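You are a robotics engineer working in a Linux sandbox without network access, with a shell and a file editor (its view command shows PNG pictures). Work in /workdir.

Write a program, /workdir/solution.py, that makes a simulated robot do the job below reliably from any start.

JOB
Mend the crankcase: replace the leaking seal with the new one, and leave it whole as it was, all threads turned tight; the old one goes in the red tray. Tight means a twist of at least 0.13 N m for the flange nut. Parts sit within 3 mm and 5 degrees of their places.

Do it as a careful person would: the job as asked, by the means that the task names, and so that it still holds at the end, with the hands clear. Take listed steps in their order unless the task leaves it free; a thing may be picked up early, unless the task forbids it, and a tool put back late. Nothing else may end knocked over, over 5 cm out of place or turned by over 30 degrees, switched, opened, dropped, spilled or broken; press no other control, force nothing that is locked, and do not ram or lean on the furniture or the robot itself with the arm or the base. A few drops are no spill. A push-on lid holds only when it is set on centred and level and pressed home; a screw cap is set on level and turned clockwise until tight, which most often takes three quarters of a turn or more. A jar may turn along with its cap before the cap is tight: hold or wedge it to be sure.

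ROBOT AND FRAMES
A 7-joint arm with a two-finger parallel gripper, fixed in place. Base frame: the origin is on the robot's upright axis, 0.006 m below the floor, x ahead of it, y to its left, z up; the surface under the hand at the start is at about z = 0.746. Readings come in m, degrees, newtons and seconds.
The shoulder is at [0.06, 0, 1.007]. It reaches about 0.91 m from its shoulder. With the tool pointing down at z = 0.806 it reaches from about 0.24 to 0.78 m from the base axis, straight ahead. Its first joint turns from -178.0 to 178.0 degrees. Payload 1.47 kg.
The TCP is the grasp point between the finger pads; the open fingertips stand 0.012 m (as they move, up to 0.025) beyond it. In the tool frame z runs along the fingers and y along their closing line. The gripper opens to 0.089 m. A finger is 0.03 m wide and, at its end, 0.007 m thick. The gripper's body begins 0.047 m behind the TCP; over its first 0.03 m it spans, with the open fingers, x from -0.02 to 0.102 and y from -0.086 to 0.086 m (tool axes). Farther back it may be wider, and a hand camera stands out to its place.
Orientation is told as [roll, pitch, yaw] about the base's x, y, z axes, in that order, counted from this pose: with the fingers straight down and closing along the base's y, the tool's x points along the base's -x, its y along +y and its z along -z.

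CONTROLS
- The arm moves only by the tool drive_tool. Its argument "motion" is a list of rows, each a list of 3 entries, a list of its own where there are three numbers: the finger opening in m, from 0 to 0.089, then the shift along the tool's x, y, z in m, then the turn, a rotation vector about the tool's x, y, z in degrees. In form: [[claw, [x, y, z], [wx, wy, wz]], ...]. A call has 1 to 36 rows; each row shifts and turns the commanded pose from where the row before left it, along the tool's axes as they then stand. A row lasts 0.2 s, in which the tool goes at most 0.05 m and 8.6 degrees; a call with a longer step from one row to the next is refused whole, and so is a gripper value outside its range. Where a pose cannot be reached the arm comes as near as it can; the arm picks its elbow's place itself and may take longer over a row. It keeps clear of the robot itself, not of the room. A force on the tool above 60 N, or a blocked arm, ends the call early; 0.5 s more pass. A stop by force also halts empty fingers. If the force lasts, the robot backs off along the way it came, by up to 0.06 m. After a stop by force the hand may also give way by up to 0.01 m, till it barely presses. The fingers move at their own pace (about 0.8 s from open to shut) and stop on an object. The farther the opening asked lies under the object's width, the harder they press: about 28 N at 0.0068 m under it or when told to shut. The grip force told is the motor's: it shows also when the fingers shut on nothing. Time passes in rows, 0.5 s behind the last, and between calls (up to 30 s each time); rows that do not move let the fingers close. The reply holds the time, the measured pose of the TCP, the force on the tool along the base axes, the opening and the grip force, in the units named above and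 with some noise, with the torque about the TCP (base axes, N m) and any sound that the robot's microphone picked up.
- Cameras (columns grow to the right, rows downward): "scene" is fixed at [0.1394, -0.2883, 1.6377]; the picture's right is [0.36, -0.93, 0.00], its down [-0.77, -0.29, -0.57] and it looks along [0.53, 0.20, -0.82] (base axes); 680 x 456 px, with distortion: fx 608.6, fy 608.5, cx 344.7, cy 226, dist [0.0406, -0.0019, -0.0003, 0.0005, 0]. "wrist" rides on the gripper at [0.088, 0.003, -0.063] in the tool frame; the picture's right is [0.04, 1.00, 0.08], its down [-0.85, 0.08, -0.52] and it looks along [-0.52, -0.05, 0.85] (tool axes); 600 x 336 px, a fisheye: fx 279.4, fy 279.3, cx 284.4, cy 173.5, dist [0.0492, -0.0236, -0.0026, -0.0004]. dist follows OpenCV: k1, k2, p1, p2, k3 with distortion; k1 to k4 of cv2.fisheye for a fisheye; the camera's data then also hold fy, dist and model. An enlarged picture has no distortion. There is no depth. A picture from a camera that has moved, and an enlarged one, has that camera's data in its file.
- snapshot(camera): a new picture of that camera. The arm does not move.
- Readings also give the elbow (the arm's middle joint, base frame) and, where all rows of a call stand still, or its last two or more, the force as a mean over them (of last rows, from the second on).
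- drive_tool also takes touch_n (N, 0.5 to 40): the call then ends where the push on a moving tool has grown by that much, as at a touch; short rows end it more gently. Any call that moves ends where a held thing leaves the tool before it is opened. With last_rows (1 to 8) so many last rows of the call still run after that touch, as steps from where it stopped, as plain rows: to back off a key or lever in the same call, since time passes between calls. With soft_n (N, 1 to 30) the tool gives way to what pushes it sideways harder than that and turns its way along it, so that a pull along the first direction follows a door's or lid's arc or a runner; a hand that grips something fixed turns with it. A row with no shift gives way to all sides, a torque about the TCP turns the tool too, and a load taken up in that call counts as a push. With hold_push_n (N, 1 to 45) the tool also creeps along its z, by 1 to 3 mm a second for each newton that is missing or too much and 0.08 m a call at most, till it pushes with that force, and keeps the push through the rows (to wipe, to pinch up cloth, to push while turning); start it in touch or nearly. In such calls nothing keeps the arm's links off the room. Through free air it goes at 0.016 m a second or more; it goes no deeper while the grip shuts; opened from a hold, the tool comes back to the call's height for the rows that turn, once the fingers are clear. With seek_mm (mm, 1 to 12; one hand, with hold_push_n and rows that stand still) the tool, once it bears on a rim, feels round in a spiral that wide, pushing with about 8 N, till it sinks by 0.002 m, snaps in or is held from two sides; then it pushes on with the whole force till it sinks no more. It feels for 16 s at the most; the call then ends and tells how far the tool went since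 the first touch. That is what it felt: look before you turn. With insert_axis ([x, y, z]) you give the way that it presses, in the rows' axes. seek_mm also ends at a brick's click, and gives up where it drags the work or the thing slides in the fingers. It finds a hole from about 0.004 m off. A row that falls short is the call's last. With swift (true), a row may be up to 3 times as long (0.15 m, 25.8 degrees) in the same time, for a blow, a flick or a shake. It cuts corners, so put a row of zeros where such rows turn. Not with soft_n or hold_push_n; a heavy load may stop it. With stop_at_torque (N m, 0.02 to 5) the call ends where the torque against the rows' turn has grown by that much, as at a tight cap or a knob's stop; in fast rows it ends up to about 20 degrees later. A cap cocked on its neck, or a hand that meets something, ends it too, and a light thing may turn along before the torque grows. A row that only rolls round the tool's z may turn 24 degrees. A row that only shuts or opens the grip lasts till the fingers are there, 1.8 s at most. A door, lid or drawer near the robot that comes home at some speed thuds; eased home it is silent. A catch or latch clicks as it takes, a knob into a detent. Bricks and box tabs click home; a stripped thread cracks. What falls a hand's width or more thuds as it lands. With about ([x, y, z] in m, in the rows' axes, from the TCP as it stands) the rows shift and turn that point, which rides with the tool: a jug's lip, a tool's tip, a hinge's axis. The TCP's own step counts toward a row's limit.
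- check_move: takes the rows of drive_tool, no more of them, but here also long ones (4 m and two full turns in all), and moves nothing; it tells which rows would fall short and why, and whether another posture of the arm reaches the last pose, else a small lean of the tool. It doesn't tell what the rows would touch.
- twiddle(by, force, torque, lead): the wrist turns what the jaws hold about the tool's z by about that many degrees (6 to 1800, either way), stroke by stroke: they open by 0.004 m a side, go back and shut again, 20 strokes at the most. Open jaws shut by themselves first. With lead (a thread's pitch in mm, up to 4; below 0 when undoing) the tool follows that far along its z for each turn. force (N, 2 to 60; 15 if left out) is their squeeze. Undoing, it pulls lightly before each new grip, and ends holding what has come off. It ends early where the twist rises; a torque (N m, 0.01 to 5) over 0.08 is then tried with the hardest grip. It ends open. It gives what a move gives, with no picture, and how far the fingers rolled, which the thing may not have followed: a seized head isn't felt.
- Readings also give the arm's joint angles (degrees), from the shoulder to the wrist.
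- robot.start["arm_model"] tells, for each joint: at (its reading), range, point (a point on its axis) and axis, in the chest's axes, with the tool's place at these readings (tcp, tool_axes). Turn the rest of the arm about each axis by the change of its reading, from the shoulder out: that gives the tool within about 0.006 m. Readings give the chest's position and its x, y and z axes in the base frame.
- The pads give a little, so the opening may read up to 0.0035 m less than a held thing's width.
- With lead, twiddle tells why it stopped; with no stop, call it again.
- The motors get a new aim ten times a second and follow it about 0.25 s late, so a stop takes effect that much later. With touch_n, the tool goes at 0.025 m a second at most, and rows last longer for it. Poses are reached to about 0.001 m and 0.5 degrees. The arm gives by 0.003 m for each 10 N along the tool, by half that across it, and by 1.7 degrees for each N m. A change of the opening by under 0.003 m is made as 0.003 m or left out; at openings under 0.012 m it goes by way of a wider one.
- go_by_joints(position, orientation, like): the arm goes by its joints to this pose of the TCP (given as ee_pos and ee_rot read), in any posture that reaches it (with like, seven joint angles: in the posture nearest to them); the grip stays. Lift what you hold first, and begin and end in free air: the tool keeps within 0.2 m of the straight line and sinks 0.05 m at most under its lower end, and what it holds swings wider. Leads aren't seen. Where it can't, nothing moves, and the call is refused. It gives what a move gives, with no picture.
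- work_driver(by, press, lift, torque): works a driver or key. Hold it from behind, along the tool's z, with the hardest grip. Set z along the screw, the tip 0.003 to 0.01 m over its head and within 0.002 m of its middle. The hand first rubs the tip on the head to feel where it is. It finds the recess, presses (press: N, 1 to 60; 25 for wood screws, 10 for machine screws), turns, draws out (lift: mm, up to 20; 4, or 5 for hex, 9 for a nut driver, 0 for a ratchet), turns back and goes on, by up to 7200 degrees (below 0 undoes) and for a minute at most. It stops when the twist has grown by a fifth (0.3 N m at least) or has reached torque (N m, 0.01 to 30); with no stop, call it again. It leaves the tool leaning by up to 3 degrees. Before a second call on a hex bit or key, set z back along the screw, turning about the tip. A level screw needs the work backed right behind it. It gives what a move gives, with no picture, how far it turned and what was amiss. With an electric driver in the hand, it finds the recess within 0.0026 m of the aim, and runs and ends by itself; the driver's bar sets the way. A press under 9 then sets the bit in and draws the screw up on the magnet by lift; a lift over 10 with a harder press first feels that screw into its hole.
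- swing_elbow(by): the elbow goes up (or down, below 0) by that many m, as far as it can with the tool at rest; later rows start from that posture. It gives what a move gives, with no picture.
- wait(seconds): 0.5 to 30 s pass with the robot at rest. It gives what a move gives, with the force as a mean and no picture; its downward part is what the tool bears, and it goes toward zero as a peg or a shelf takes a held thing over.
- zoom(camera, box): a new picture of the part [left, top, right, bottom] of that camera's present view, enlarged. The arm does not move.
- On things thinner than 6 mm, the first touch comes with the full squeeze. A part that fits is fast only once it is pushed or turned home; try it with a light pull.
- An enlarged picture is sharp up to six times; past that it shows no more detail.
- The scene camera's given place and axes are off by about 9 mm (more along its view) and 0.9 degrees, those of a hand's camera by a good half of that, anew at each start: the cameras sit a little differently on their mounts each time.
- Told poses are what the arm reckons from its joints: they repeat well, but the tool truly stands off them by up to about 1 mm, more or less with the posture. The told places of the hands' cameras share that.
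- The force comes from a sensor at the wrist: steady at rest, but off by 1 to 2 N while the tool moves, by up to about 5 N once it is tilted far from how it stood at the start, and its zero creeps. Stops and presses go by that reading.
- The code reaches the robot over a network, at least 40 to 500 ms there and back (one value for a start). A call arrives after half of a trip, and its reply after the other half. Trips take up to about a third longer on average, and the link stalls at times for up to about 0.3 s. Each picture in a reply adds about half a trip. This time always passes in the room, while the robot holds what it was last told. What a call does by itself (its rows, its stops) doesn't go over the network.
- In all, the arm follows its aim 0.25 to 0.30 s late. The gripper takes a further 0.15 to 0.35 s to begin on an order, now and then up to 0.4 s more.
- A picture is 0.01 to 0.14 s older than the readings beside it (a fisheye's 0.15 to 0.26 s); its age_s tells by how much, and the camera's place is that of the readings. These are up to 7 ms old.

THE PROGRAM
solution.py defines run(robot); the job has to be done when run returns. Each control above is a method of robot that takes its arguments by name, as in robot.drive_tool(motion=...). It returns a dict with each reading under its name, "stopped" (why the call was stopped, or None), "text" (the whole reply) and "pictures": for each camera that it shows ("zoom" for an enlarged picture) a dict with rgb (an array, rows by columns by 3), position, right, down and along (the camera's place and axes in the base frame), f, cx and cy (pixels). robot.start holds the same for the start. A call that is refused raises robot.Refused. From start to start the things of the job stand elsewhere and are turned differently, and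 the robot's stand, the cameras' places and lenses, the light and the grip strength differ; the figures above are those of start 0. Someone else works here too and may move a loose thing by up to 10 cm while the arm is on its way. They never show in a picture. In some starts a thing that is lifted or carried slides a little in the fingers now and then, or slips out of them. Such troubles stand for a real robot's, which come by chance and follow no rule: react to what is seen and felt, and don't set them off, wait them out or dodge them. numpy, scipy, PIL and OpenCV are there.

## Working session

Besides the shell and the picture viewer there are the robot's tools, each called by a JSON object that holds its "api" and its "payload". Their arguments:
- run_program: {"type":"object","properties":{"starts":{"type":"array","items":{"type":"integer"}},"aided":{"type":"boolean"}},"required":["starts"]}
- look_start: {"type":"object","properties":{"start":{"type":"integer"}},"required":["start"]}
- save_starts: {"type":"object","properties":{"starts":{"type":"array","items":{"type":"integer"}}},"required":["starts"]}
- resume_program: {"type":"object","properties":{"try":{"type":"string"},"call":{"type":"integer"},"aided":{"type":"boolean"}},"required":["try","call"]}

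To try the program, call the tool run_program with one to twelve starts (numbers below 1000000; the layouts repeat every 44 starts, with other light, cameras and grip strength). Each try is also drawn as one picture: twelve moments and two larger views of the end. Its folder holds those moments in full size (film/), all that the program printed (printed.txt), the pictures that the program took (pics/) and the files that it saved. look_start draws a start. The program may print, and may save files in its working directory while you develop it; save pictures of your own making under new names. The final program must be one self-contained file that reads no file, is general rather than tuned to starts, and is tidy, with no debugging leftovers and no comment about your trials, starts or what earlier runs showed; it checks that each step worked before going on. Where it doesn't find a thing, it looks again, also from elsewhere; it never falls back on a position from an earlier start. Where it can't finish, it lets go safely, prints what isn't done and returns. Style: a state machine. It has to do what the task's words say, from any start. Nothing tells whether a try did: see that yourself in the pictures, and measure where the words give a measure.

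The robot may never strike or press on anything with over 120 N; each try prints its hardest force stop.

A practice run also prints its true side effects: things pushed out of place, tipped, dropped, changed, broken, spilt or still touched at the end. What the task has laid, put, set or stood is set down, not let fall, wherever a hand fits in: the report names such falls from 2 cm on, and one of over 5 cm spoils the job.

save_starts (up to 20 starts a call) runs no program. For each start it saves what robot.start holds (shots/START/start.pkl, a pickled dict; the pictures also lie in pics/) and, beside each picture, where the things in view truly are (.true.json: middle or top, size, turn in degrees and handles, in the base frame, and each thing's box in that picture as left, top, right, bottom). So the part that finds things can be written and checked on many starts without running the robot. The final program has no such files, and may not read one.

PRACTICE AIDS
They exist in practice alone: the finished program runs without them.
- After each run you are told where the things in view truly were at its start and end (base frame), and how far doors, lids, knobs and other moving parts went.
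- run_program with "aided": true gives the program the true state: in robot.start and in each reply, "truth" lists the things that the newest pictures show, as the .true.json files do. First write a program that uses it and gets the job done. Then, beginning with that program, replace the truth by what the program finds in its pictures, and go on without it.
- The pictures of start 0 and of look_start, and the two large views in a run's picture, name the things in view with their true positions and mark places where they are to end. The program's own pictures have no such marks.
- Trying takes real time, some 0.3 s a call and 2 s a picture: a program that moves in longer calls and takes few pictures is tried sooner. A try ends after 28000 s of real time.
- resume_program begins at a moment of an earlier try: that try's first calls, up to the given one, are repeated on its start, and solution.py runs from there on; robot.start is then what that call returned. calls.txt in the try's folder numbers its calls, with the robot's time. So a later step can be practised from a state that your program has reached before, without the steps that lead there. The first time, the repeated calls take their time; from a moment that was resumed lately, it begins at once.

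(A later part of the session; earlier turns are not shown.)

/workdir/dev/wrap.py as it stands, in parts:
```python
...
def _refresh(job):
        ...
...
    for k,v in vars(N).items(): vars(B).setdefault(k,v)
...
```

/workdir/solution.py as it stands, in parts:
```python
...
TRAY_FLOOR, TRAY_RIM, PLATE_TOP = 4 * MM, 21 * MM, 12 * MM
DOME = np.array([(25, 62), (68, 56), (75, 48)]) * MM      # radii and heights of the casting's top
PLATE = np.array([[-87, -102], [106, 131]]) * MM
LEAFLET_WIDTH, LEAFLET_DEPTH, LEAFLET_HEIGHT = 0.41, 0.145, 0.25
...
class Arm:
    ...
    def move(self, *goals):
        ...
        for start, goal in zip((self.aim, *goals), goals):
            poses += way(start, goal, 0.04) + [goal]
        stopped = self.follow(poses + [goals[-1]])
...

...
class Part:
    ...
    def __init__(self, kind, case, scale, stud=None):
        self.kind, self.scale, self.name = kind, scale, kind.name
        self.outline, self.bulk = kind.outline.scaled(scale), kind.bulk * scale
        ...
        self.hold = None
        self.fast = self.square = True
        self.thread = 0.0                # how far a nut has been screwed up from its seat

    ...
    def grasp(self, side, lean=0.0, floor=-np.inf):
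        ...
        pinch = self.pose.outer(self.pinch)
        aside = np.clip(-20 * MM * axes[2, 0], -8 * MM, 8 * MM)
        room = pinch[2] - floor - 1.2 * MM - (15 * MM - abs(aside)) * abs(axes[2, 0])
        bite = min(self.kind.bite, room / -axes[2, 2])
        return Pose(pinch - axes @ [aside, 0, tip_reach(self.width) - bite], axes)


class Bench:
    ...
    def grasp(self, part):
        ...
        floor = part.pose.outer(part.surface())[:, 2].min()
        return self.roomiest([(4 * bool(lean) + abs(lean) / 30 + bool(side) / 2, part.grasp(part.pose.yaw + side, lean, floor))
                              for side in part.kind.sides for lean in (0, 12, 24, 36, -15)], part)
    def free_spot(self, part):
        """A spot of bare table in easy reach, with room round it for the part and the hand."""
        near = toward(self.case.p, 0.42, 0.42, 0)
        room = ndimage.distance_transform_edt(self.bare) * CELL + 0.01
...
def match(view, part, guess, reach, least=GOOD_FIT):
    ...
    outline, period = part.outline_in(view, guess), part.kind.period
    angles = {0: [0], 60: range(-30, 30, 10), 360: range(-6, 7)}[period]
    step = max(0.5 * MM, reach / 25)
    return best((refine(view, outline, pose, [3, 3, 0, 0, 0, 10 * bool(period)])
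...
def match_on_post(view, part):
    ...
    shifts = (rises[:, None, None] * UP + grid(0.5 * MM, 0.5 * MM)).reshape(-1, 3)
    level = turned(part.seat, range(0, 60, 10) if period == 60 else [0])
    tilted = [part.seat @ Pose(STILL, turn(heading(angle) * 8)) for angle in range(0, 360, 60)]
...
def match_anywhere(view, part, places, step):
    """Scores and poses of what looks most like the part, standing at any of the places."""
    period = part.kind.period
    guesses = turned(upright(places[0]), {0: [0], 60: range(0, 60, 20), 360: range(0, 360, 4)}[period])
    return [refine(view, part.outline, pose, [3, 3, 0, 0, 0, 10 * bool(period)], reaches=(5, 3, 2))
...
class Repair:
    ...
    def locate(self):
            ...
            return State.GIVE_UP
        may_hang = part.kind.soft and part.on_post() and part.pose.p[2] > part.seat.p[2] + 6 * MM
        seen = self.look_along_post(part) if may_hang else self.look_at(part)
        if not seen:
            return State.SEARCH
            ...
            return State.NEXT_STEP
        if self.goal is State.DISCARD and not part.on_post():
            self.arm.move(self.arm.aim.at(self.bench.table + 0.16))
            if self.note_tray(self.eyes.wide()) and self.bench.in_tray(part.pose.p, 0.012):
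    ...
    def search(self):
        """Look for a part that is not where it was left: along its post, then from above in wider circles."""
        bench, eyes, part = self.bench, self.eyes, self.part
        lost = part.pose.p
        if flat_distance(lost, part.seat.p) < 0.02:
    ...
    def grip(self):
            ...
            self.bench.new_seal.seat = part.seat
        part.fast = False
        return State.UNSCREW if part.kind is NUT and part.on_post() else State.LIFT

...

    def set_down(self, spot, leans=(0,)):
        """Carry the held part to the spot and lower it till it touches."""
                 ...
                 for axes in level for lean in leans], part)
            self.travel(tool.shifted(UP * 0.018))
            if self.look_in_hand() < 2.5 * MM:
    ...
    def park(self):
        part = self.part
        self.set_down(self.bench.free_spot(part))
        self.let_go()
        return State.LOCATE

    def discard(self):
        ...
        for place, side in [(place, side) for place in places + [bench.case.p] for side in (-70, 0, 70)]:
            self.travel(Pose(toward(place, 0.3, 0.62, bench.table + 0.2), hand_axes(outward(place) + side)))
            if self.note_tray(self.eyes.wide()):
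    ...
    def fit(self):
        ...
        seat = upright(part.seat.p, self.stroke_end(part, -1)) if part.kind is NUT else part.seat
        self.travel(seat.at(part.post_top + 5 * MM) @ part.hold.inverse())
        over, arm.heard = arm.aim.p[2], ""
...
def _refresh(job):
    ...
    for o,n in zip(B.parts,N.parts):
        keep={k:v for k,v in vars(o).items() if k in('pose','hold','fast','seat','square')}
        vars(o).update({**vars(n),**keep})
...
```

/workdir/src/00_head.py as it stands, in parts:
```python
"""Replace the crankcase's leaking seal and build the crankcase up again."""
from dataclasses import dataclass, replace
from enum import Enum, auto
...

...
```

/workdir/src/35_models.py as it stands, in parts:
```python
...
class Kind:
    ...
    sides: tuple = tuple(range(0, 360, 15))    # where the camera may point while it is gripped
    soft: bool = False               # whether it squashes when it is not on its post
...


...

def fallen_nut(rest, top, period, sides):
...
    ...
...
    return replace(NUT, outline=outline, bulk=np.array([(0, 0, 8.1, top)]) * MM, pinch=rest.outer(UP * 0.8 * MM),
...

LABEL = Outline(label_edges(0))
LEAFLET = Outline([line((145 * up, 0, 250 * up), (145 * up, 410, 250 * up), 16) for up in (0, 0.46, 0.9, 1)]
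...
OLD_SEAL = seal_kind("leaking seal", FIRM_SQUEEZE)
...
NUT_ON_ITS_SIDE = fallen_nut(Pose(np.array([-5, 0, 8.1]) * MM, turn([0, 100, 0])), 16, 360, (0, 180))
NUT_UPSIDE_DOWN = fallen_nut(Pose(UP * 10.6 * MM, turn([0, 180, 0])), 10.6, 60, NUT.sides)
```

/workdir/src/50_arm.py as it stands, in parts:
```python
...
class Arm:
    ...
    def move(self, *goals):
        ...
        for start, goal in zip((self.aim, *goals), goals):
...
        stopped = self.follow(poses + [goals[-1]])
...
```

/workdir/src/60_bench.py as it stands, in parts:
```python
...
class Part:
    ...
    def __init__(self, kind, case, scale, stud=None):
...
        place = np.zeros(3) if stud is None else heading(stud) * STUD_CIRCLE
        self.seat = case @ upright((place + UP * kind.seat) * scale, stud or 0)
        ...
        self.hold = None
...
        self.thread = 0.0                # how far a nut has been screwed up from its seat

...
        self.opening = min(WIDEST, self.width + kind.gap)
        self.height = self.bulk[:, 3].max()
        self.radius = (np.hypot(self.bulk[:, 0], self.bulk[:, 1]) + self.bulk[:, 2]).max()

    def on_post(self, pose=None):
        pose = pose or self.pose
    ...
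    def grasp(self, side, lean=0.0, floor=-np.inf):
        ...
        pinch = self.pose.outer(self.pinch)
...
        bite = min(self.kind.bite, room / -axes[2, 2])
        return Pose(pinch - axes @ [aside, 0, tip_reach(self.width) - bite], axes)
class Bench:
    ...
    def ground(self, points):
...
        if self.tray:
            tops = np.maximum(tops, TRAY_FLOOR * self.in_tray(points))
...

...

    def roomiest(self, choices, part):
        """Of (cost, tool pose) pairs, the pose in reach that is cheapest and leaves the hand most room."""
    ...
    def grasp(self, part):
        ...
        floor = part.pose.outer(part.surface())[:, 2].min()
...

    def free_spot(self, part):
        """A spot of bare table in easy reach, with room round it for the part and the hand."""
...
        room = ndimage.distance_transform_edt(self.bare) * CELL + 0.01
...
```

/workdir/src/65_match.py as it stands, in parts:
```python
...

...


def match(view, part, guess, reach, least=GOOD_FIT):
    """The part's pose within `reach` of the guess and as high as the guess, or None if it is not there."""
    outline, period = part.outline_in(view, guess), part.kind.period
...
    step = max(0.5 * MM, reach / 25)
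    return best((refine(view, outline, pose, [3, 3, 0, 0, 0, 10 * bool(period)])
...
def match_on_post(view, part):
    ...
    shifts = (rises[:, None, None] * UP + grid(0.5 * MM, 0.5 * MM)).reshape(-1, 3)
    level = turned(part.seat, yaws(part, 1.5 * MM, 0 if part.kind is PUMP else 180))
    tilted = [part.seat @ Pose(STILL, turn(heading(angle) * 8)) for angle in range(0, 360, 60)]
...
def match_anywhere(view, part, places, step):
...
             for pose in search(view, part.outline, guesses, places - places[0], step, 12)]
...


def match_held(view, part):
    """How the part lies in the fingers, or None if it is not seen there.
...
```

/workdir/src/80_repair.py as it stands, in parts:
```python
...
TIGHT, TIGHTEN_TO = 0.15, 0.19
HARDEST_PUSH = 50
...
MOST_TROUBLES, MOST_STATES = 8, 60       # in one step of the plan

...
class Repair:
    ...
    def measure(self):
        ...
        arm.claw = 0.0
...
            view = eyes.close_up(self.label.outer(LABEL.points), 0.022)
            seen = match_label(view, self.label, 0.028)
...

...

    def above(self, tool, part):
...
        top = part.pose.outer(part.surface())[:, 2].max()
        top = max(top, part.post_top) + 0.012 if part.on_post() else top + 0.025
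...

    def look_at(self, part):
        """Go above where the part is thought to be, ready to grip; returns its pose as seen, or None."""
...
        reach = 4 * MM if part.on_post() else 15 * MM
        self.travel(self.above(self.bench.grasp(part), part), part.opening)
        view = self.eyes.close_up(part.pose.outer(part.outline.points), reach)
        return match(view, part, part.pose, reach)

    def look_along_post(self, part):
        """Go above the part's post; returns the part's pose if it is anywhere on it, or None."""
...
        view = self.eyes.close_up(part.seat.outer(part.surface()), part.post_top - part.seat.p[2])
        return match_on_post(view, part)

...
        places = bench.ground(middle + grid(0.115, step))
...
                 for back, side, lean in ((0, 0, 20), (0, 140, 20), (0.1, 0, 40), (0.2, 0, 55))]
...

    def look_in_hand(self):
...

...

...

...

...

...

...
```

View /workdir/view/m.png

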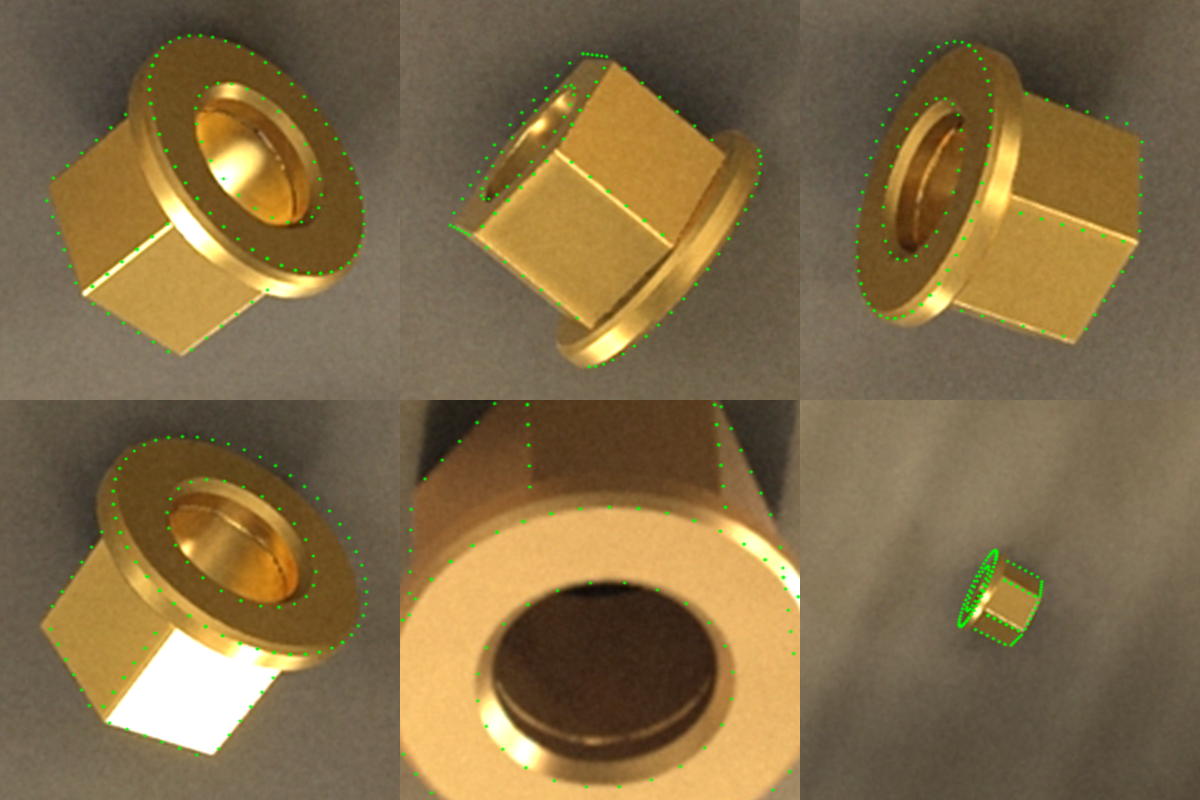

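```bash
cd /workdir/dev && python3 - <<'E'
from ed import sub
sub('35_models.py',
 "DOME = np.array([(25, 62), (68, 56), (75, 48)]) * MM      # radii and heights of the casting's top\n",'',
 '''    soft: bool = False               # whether it squashes when it is not on its post
''','''    soft: bool = False               # whether it squashes when it is not on its post
    fallen: bool = False             # whether this is the shape of a part that has fallen over
''',
 '''LABEL = Outline(label_edges(0))''','''def fallen_nut(rest, top, pinch, period, sides):
    """A nut that has come to the pose `rest`; it is pinched across its flange."""
    corners = [heading(angle) * 7.25 for angle in range(30, 391, 60)]
    curves = [ring(8, 0, "bottom"), ring(4.7, 0, "bottom", count=24), ring(8, 0, "side"), ring(8, 1.6, "side"),
              ring(4.08, 10.6, count=24)]
    for a, b in zip(corners, corners[1:]):
        flat = heading(bearing(a + b))
        curves += [line(a + UP * 10.6, b + UP * 10.6, 6, facing) for facing in (flat, UP)]
        curves += [line(corner + UP * 3, corner + UP * 10.6, 6, flat) for corner in (a, b)]
    outline = Outline([(rest.outer(points), along @ rest.R.T, facing @ rest.R.T) for points, along, facing in curves])
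    return replace(NUT, outline=outline, bulk=np.array([(0, 0, 8.1, top)]) * MM, pinch=rest.outer(UP * pinch * MM),
                   width=16 * MM, bite=4 * MM, period=period, sides=sides, fallen=True)


LABEL = Outline(label_edges(0))''',
 '''NEW_SEAL = seal_kind("new seal", LIGHT_SQUEEZE)
''','''NEW_SEAL = seal_kind("new seal", LIGHT_SQUEEZE)
NUT_ON_ITS_SIDE = fallen_nut(Pose(np.array([-5, 0, 8.1]) * MM, turn([0, 100, 0])), 16, 0.8, 360, (0, 180))
NUT_UPSIDE_DOWN = fallen_nut(Pose(UP * 10.6 * MM, turn([0, 180, 0])), 10.6, 0.8, 60, NUT.sides)
''')
sub('35_models.py','def fallen_nut(rest, top, pinch, period, sides)','def fallen_nut(rest, top, period, sides)','rest.outer(UP * pinch * MM)','rest.outer(UP * 0.8 * MM)','16, 0.8, 360','16, 360','10.6, 0.8, 60','10.6, 60')
sub('00_head.py','import dataclass','import dataclass, replace')
sub('60_bench.py',
 ('        self.kind, self.scale, self.name = kind','        place = np.zeros(3) if'),'''        self.proper, self.scale, self.name = kind, scale, kind.name
        self.lie_as(kind)
''',
 '''    def on_post(self, pose=None):''','''    def lie_as(self, kind):
        """Take the shape of that kind: the part's proper one, or one that it has when fallen over."""
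        self.kind = kind
        self.outline, self.bulk = kind.outline.scaled(self.scale), kind.bulk * self.scale
        self.width, self.pinch = kind.width * self.scale, kind.pinch * self.scale
        self.opening = min(WIDEST, self.width + kind.gap)
        self.height = self.bulk[:, 3].max()
        self.radius = (np.hypot(self.bulk[:, 0], self.bulk[:, 1]) + self.bulk[:, 2]).max()

    def on_post(self, pose=None):''',
 '''        aside = np.clip(-20 * MM * axes[2, 0], -8 * MM, 8 * MM)
        room = pinch[2] - floor - 1.2 * MM - (15 * MM - abs(aside)) * abs(axes[2, 0])
''','''        slope = axes[2, 0]
        aside = -5 * MM if self.kind.fallen else np.clip(-20 * MM * slope, -8 * MM, 8 * MM)
        room = pinch[2] - floor - 1.2 * MM - 15 * MM * abs(slope) - aside * slope
''',
 ('        """The points let down on the table','        if self.tray:'),'''        """The points let down on the table, the tray's floor or the crankcase's plate."""
        tops = PLATE_TOP * self.scale * (box_distance(self.case.inner(points), *PLATE * self.scale) < 0)
''',
 '''    def roomiest(self, choices, part):''','''    def raised(self, tool, width, without=None):
        """The tool pose, raised if need be till the hand is clear of everything."""
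        return tool.shifted(UP * max(0, 8 * MM - self.clearance(tool.outer(hand_points(width)), 6 * MM, without)))

    def roomiest(self, choices, part):''',
 ('        return self.roomiest([(4 *','    def free_spot'),'''        leans = (-12,) if part.kind.fallen else (0, 12, 24, 36, -15)
        choices = [(4 * bool(lean) + abs(lean) / 30 + bool(side), part.grasp(part.pose.yaw + side, lean, floor))
                   for side in part.kind.sides for lean in leans]
        return self.roomiest(choices, part)

''',
 'near = toward(self.case.p, 0.42, 0.42, 0)','near = toward(part.seat.p, 0.42, 0.42, 0)')
sub('65_match.py',
 '''def match(view, part, guess''','''def yaws(part, step, most=180):
    """Turns either way that shift the part's rim by `step` each, as far as it looks different."""
    pitch = np.degrees(step / part.radius)
    count = round(min(most, part.kind.period / 2) / pitch)
    return np.arange(-count, count + 1) * pitch


def match(view, part, guess''',
 '    angles = {0: [0], 60: range(-30, 30, 10), 360: range(-6, 7)}[period]\n','    angles = yaws(part, 1.5 * MM, 6 if part.kind is PUMP else 180)\n',
 'turned(part.seat, range(0, 60, 10) if period == 60 else [0])','turned(part.seat, yaws(part, 1.5 * MM, 0 if part.kind is PUMP else 180))',
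 '{0: [0], 60: range(0, 60, 20), 360: range(0, 360, 4)}[period]','yaws(part, 2 * step)')
sub('50_arm.py','poses += way(start, goal, 0.04) + [goal]','''sinking = start.p[2] - goal.p[2] > flat_distance(start.p, goal.p)
            poses += way(start, goal, 0.018 if sinking else 0.04) + [goal]''')
sub('80_repair.py',
 "HARDEST_PUSH = 50\n","HARDEST_PUSH = 50\nTIP_OVER = 57                            # by so many degrees a fallen nut is turned to bring it on its next face\nDETOUR = np.array([(90, -140, 140), (-120, -150, 100)]) * MM\n",
 ('        for side, place in ((0, (-35, 45, 95))','            view = eyes.close_up(self.label'),'''        for side, place in ((0, (-35, 45, 95)), (0, (-35, -45, 95)), (-120, (-15, 0, 72)), (120, (-15, 0, 72)),
                            (0, (-15, 0, 72))):
            facing = label @ upright(STILL, side)
            arm.move(Pose(facing.outer(np.array(place) * MM), hand_axes(facing.yaw)))
''',
 ('    def above(self, tool, part):','    def look_in_hand'),'''    def carry(self, goal):
        """Travel with the held part; to or from the stud behind the pump, go round the crankcase, not over it."""
        case = self.bench.case
        leaving, arriving = (flat_distance(pose.p, self.bench.nuts[0].seat.p) < 0.02 for pose in (self.arm.aim, goal))
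        if leaving != arriving:
            for corner in DETOUR if leaving else DETOUR[::-1]:
                self.travel(Pose(case.outer(corner), hand_axes(case.yaw)))
        self.travel(goal)

    def above(self, tool, part):
        """The tool pose raised till the hand is clear of the part, its post and what stands round it."""
        top = part.pose.outer(part.surface())[:, 2].max()
        top = max(top, part.post_top) + 0.012 if part.on_post() else top + 0.025
        tool = tool.shifted(UP * (top - tool.outer(hand_points(part.opening))[:, 2].min()))
        return tool if part.on_post() else self.bench.raised(tool, part.opening, part)

    def look_at(self, part):
        """Go above where the part is thought to be, ready to grip; returns its pose as seen, or None."""
        if part.kind.soft and part.on_post() and part.pose.p[2] > part.seat.p[2] + 6 * MM:
            return self.look_along_post(part)
        reach = 4 * MM if part.on_post() else 15 * MM
        self.travel(self.above(self.bench.grasp(part), part), part.opening)
        view = self.eyes.close_up(part.pose.outer(part.outline.points), reach)
        return match(view, part, part.pose, reach)

    def look_along_post(self, part):
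        """Go above the part's post; returns the part's pose if it is anywhere on it, or None."""
        self.travel(Pose(part.seat.p, hand_axes(part.side)).at(part.post_top + part.height + 0.04), part.opening)
        view = self.eyes.close_up(part.seat.outer(part.surface()), part.post_top - part.seat.p[2])
        return match_on_post(view, part)

    def look_down(self, part, middle):
        """Look from above at the bench round a point; returns the likeliest kinds and poses of the part there."""
        bench, step = self.bench, 3 * MM if part.kind is PUMP else 1.5 * MM
        places = bench.ground(middle + grid(0.115, step))
        places = places[(bench.heights(places, 0, part) < places[:, 2] + MM)
                        & (abs(np.linalg.norm((places - SHOULDER)[:, :2], axis=1) - 0.54) < 0.32)]
        eye = at_height(middle, bench.table + 0.26 + part.height)
        tools = [self.eyes.overhead(eye - heading(outward(eye)) * back, outward(eye) + side, lean)
                 for back, side, lean in ((0, 0, 20), (0, 140, 20), (0.1, 0, 40), (0.2, 0, 55))]
        tools = [tool for tool in tools if in_reach(tool)]
        if not tools or len(places) < 100:
            return []
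        self.travel(bench.raised(tools[0], WIDEST), WIDEST)
        view, leads = self.eyes.close_up(places, part.radius), []
        for kind in (NUT, NUT_ON_ITS_SIDE, NUT_UPSIDE_DOWN) if part.proper is NUT else (part.proper,):
            part.lie_as(kind)
            leads += [(score, kind, pose) for score, pose in match_anywhere(view, part, places, step)]
        return [(kind, pose) for _, kind, pose in sorted(leads, key=lambda lead: -lead[0])[:4]]

''',
 '''        may_hang = part.kind.soft and part.on_post() and part.pose.p[2] > part.seat.p[2] + 6 * MM
        seen = self.look_along_post(part) if may_hang else self.look_at(part)
''','''        seen = self.look_at(part)
''',
 "        if self.goal is State.DISCARD and not part.on_post():\n","        if self.goal is State.DISCARD and part.laid:\n",
 ('        bench, eyes, part = self.bench, self.eyes, self.part\n        lost','    # ------------------------------------------------------------ taking a part'),
'''        part, lost = self.part, self.part.pose.p
        seen = flat_distance(lost, part.seat.p) < 0.03 and self.look_along_post(part)
        if seen:
            part.pose = seen
            return State.LOCATE
        for offset in sorted(grid(0.33, 0.16), key=np.linalg.norm):
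            for kind, pose in self.look_down(part, lost + offset):
                part.lie_as(kind)
                part.pose = pose
                if self.look_at(part):
                    return State.LOCATE
        self.troubles.append(f"the {part.name} was not found where the hand can take it")
        return State.GIVE_UP

''',
 "        part.fast = False\n        return State.UNSCREW","        part.fast = part.laid = False\n        return State.UNSCREW",
 "self.travel(tool.shifted(UP * 0.018))","self.carry(tool.shifted(UP * 0.018))",
 '''        self.set_down(self.bench.free_spot(part))
        self.let_go()
''','''        self.set_down(self.bench.free_spot(part), [TIP_OVER if part.kind.fallen else 0])
        self.let_go()
        part.lie_as(part.proper)
''',
 "def set_down(self, spot, leans=(0,)):","def set_down(self, spot, leans):",
 "toward(place, 0.3, 0.62, bench.table + 0.2)","toward(place, 0.3, 0.68, bench.table + 0.2)",
 "        self.let_go(8 * MM)\n","        self.let_go(8 * MM)\n        part.laid = True\n",
 "self.travel(seat.at(part.post_top + 5 * MM) @ part.hold.inverse())","self.carry(seat.at(part.post_top + 5 * MM) @ part.hold.inverse())",
 '''        if self.holding():
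            held = self''','''        lost = self.part.hold and not self.holding()
        if self.holding():
            held = self''',
 '''        self.let_go()
        return State.LOCATE

    def give_up''','''        self.let_go()
        return State.SEARCH if lost else State.LOCATE

    def give_up''')
sub('60_bench.py','''        self.fast = self.square = True
''','''        self.fast = True                 # whether it sits home in the crankcase
        self.square = True               # whether it was gripped with the hand upright
        self.laid = False                # whether the hand has set it down in the tray
''')
sub('65_match.py',('    """Scores and poses of what looks most','def match_held'),'''    """Scores and poses of the things that look like the part, standing at any of the places."""
    guesses = turned(upright(places[0]), yaws(part, 2 * step))
    rated = [refine(view, part.outline, pose, [3, 3, 0, 0, 0, 10 * bool(part.kind.period)], reaches=(5, 3, 2))
             for pose in search(view, part.outline, guesses, places - places[0], step, 12)]
    return [(score, pose) for score, pose in rated
            if pose is best((pair for pair in rated if flat_distance(pair[1].p, pose.p) < 0.01), 0.5)]


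''')
E
sed -i "s/keep={k:v for k,v in vars(o).items() if k in('pose','hold','fast','seat','square')}/keep={k:v for k,v in vars(o).items() if k in('pose','hold','fast','seat','square','thread','laid')}; kind=o.kind/; s/vars(o).update({\*\*vars(n),\*\*keep})/vars(o).update({**vars(n),**keep}); o.lie_as(kind)/" wrap.py
cat > t_any.py <<'E'
from live import *
import time
for run,call,c in [('028_start83',195,(273,-338)),('028_start78',129,(458,45)),('028_start85',163,(606,-47)),('028_start76',87,(539,93)),('026_start77',458,(404,-85))]:
    j=job(run,call); fs=files(run); call=min(k for k in fs if k>=call and 'zoom' in fs[k]); v=vw(run,call,j); B=j.bench; part=j.part
    places=B.ground(np.array([*c,0])*MM+grid(0.115,1.5*MM)); places=places[B.heights(places,0,part)<places[:,2]+MM]; t=time.time(); L=[]
    for n,kind in (('up',NUT),('side',NUT_ON_ITS_SIDE),('down',NUT_UPSIDE_DOWN)):
        part.lie_as(kind); L+=[(round(float(s),2),n,(p.p[:2]*1e3).round().astype(int).tolist(),round(p.yaw)) for s,p in match_anywhere(v,part,places,1.5*MM)]
    print(run,call,c,sorted(L,reverse=True)[:5],round(time.time()-t))
E
python3 t_any.py
```

```text
028_start83 195 (273, -338) [(0.55, 'down', [273, -338], 32), (0.53, 'up', [271, -339], -2)] 23
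028_start78 130 (458, 45) [(0.95, 'down', [458, 45], 22), (0.86, 'up', [458, 45], 19), (0.59, 'up', [535, 23], -39)] 20
028_start85 163 (606, -47) [(0.57, 'up', [575, -116], -17)] 13
028_start76 87 (539, 93) [(0.51, 'up', [547, -1], 16)] 13
026_start77 458 (404, -85) [(0.87, 'up', [404, -85], 15), (0.64, 'down', [404, -86], -12)] 23
```

```bash
cd /workdir && wc -l src/*.py && cat dev/wrap.py && cat dev/build.py
```

```text
   11 src/00_head.py
   87 src/10_geometry.py
   89 src/20_sizes.py
  217 src/30_view.py
   97 src/35_models.py
   94 src/40_spot.py
  192 src/50_arm.py
  167 src/60_bench.py
   78 src/65_match.py
  558 src/80_repair.py
 1590 total


# ================= dev wrapper (not part of the final program)
import pickle as _pk, zlib as _zl, io as _io, json as _js, base64 as _b64, time as _tm, traceback as _tb, os as _os
_LOG=open('log.txt','w')
def _log(*a): _LOG.write(' '.join(str(x) for x in a)+'\n'); _LOG.flush()
def _r(v,k=1): return np.round(np.asarray(v,float),k).tolist()
class _Robot:
    def __init__(s,r,n): s._r=r; s.start=r.start; s.Refused=r.Refused; s.n=n; s.truth=[]; s.clock=0
    def __getattr__(s,name):
        def call(**kw):
            s.n+=1
            try: rep=getattr(s._r,name)(**kw)
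            except s.Refused as e: _log('  #%d'%s.n,name,'REFUSED',e); raise
            if 'ee_pos' in rep:
                s.clock=rep['clock']
                _log('  #%d'%s.n,'t%.0f'%rep['clock'],name[:5],len(kw.get('motion',[])),{k[:5]:v for k,v in kw.items() if k not in('motion','position','orientation','like')} or '',_r(np.array(rep['ee_pos'])*1e3),rep['ee_rot'],'F',rep['contact_force'],'T',rep['ft_torque'][2],'w',round(rep['width']*1e3,1),rep['gripper_force'],'j',_r(rep['joint angles'][2::2],0),('STOP '+rep['stopped'][:110]) if rep['stopped'] else '',('HEARD '+str(rep['heard'])) if rep.get('heard') else '')
            else:
                s.truth=rep.get('truth') or []
                for p in rep['pictures'].values(): p['call']=s.n
                _log('  #%d'%s.n,name,kw.get('camera'))
            return rep
        return call
_NAMES={'nut':'flange nut','spacer':'steel spacer','pump':'three-legged pump'}
def _true(part,pose):
    ts=[t for t in _RB.truth if t['name']==_NAMES.get(part.name,part.name)]
    if not ts or pose is None: return ''
    t=min(ts,key=lambda t:flat_distance(t['centre'],pose.p))
    return 'true %s foot %s tilt %s yaw %s'%(_r(np.array(t['centre'][:2])*1e3,0),t['foot_top_z'][0],t['tilt'],t['yaw'])
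_be=best; _last=[0]
def best(rated,*a):
    rated=list(rated); _last[0]=sorted((round(float(r[0]),2) for r in rated),reverse=True)[:1]; return _be(rated,*a)
_ma=match_anywhere
def match_anywhere(view,part,*a):
    t=_tm.time(); r=sorted(_ma(view,part,*a),key=lambda r:-r[0])
    _log('    anywhere',part.name,[(round(float(s),2),_r(p.p*1e3,0)) for s,p in r[:3]],_true(part,r[0][1]),'(%.1fs)'%(_tm.time()-t)); return r
_mp=match_on_post
def match_on_post(view,part):
    p=_mp(view,part); _log('    on_post',part.name,_last[0],p and _r((p.p-part.seat.p)*1e3),_true(part,part.seat)); return p
_m=match
def match(view,part,guess,reach,*a,**k):
    t=_tm.time(); p=_m(view,part,guess,reach,*a,**k)
    _log('    match',part.name,'score',_last[0],'guess',_r(guess.p*1e3),'->',p and (_r(p.p*1e3),round(p.yaw,1),round(p.tilt)),_true(part,p or guess),'(%.1fs)'%(_tm.time()-t)); return p
_mh=match_held
def match_held(view,part):
    t=_tm.time(); hold=part.hold; p=_mh(view,part)
    _log('    held',part.name,'score',_last[0],'d',p and (_r((p.outer(part.outline.points)-hold.outer(part.outline.points)).mean(0)*1e3,2),_r(turn_vector(p.R@hold.R.T))),p and _r((view.tool@p).p*1e3),_true(part,view.tool@hold),'(%.1fs)'%(_tm.time()-t)); return p
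_ls=least_squares
def least_squares(f,x,**k):
    r=_ls(f,x,**k)
    if len(x)==10: _log('    BA',_r(r.x,2),'res',_r(np.linalg.norm(r.fun[:-10].reshape(-1,3),axis=1)*0.2,2),'sd',_r(np.sqrt(np.diag(np.linalg.pinv(r.jac.T@r.jac))),2))
    return r
_G=globals()
class _P(_pk.Pickler):
    def persistent_id(s,o):
        if isinstance(o,_Robot): return '_RB'
        if isinstance(o,State): return 'State.'+o.name
        if isinstance(o,Kind): return [k for k,v in _G.items() if v is o][0]
        if isinstance(o,type) and _G.get(o.__name__) is o and o.__name__ in ('Pose','Outline','Part','Bench','Arm','Eyes','Repair','View','Tray'): return o.__name__
class _U(_pk.Unpickler):
    def persistent_load(s,k): return eval(k,_G)
def _refresh(job):
    B=job.bench
    if not B: return
    N=Bench(B.case,B.scale)
    for o,n in zip(B.parts,N.parts):
        keep={k:v for k,v in vars(o).items() if k in('pose','hold','fast','seat','square','thread','laid')}; kind=o.kind
        vars(o).update({**vars(n),**keep}); o.lie_as(kind)
    for k,v in vars(N).items(): vars(B).setdefault(k,v)
    vars(job).setdefault('visited',[])
def run(robot):
    global _RB
    _RB=_Robot(robot,_RESUME_CALL); _os.makedirs('st',exist_ok=True)
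    job=_U(_io.BytesIO(_zl.decompress(_b64.b64decode(_RESUME)))).load() if _RESUME else Repair(_RB)
    job.eyes.lens=dict(job.eyes.lens,rgb=np.zeros_like(job.eyes.lens['rgb']))
    t0=_tm.time(); states={}; nt=0
    try:
        _refresh(job); _PATCH(job)
        while job.state is not State.DONE:
            b=_io.BytesIO(); _P(b).dump(job); states.setdefault(_RB.n,_zl.compress(b.getvalue()))
            _log('STATE',job.state.name,job.part and job.part.name,job.goal and job.goal.name,'call',_RB.n,'t',_RB.clock,'real %.0f'%(_tm.time()-t0))
            if _UNTIL(job): break
            s=job.state; k=len(job.troubles); job.state=job.step()
            if len(job.troubles)>k:
                _log('TROUBLE',job.troubles[-1]); nt+=1
                if nt<4: print('trouble',_RB.n,s.name,job.troubles[-1][:80])
            if s is State.MEASURE and job.bench:
                d=job.eyes; _log('  mount',_r((d.mount.p-d.told_mount.p)*1e3,2),_r(turn_vector(d.mount.R@d.told_mount.R.T),2),'case',_r(job.bench.case.p*1e3),round(job.bench.case.yaw,2),'scale',round(job.bench.scale,4))
            if s is State.SURVEY:
                B=job.bench; _log('  survey',[(p and (_r(B.case.inner(p.p)*1e3,0),round(wrap(p.yaw-B.case.yaw)))) for p in (B.leaflet,B.tray,B.new_seal.pose)])
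    except Exception:
        _log(_tb.format_exc()); print(_tb.format_exc()[-300:])
    import resource; _log('MEM',resource.getrusage(0).ru_maxrss//1024)
    _pk.dump(states,open('states.pkl','wb'))
"""build.py final | build.py dev [until-expr] [run call] [patch-code]"""
import sys,glob,pickle,base64
src=''.join(open(f).read() for f in sorted(glob.glob('/workdir/src/*.py')))
if sys.argv[1]=='dev':
    a=sys.argv[2:]+['']*4
    src+=open('/workdir/dev/wrap.py').read()
    res=base64.b64encode(pickle.load(open(f'/workdir/runs/{a[1]}/states.pkl','rb'))[int(a[2])]).decode() if a[1] else ''
    src+=f'\n_UNTIL=lambda job: {a[0] or False}\n_RESUME={res!r}\n_RESUME_CALL={a[2] or 0}\ndef _PATCH(job):\n    exec({a[3]!r},_G,dict(job=job))\n'
open('/workdir/solution.py','w').write(src); compile(src,'solution.py','exec')
```

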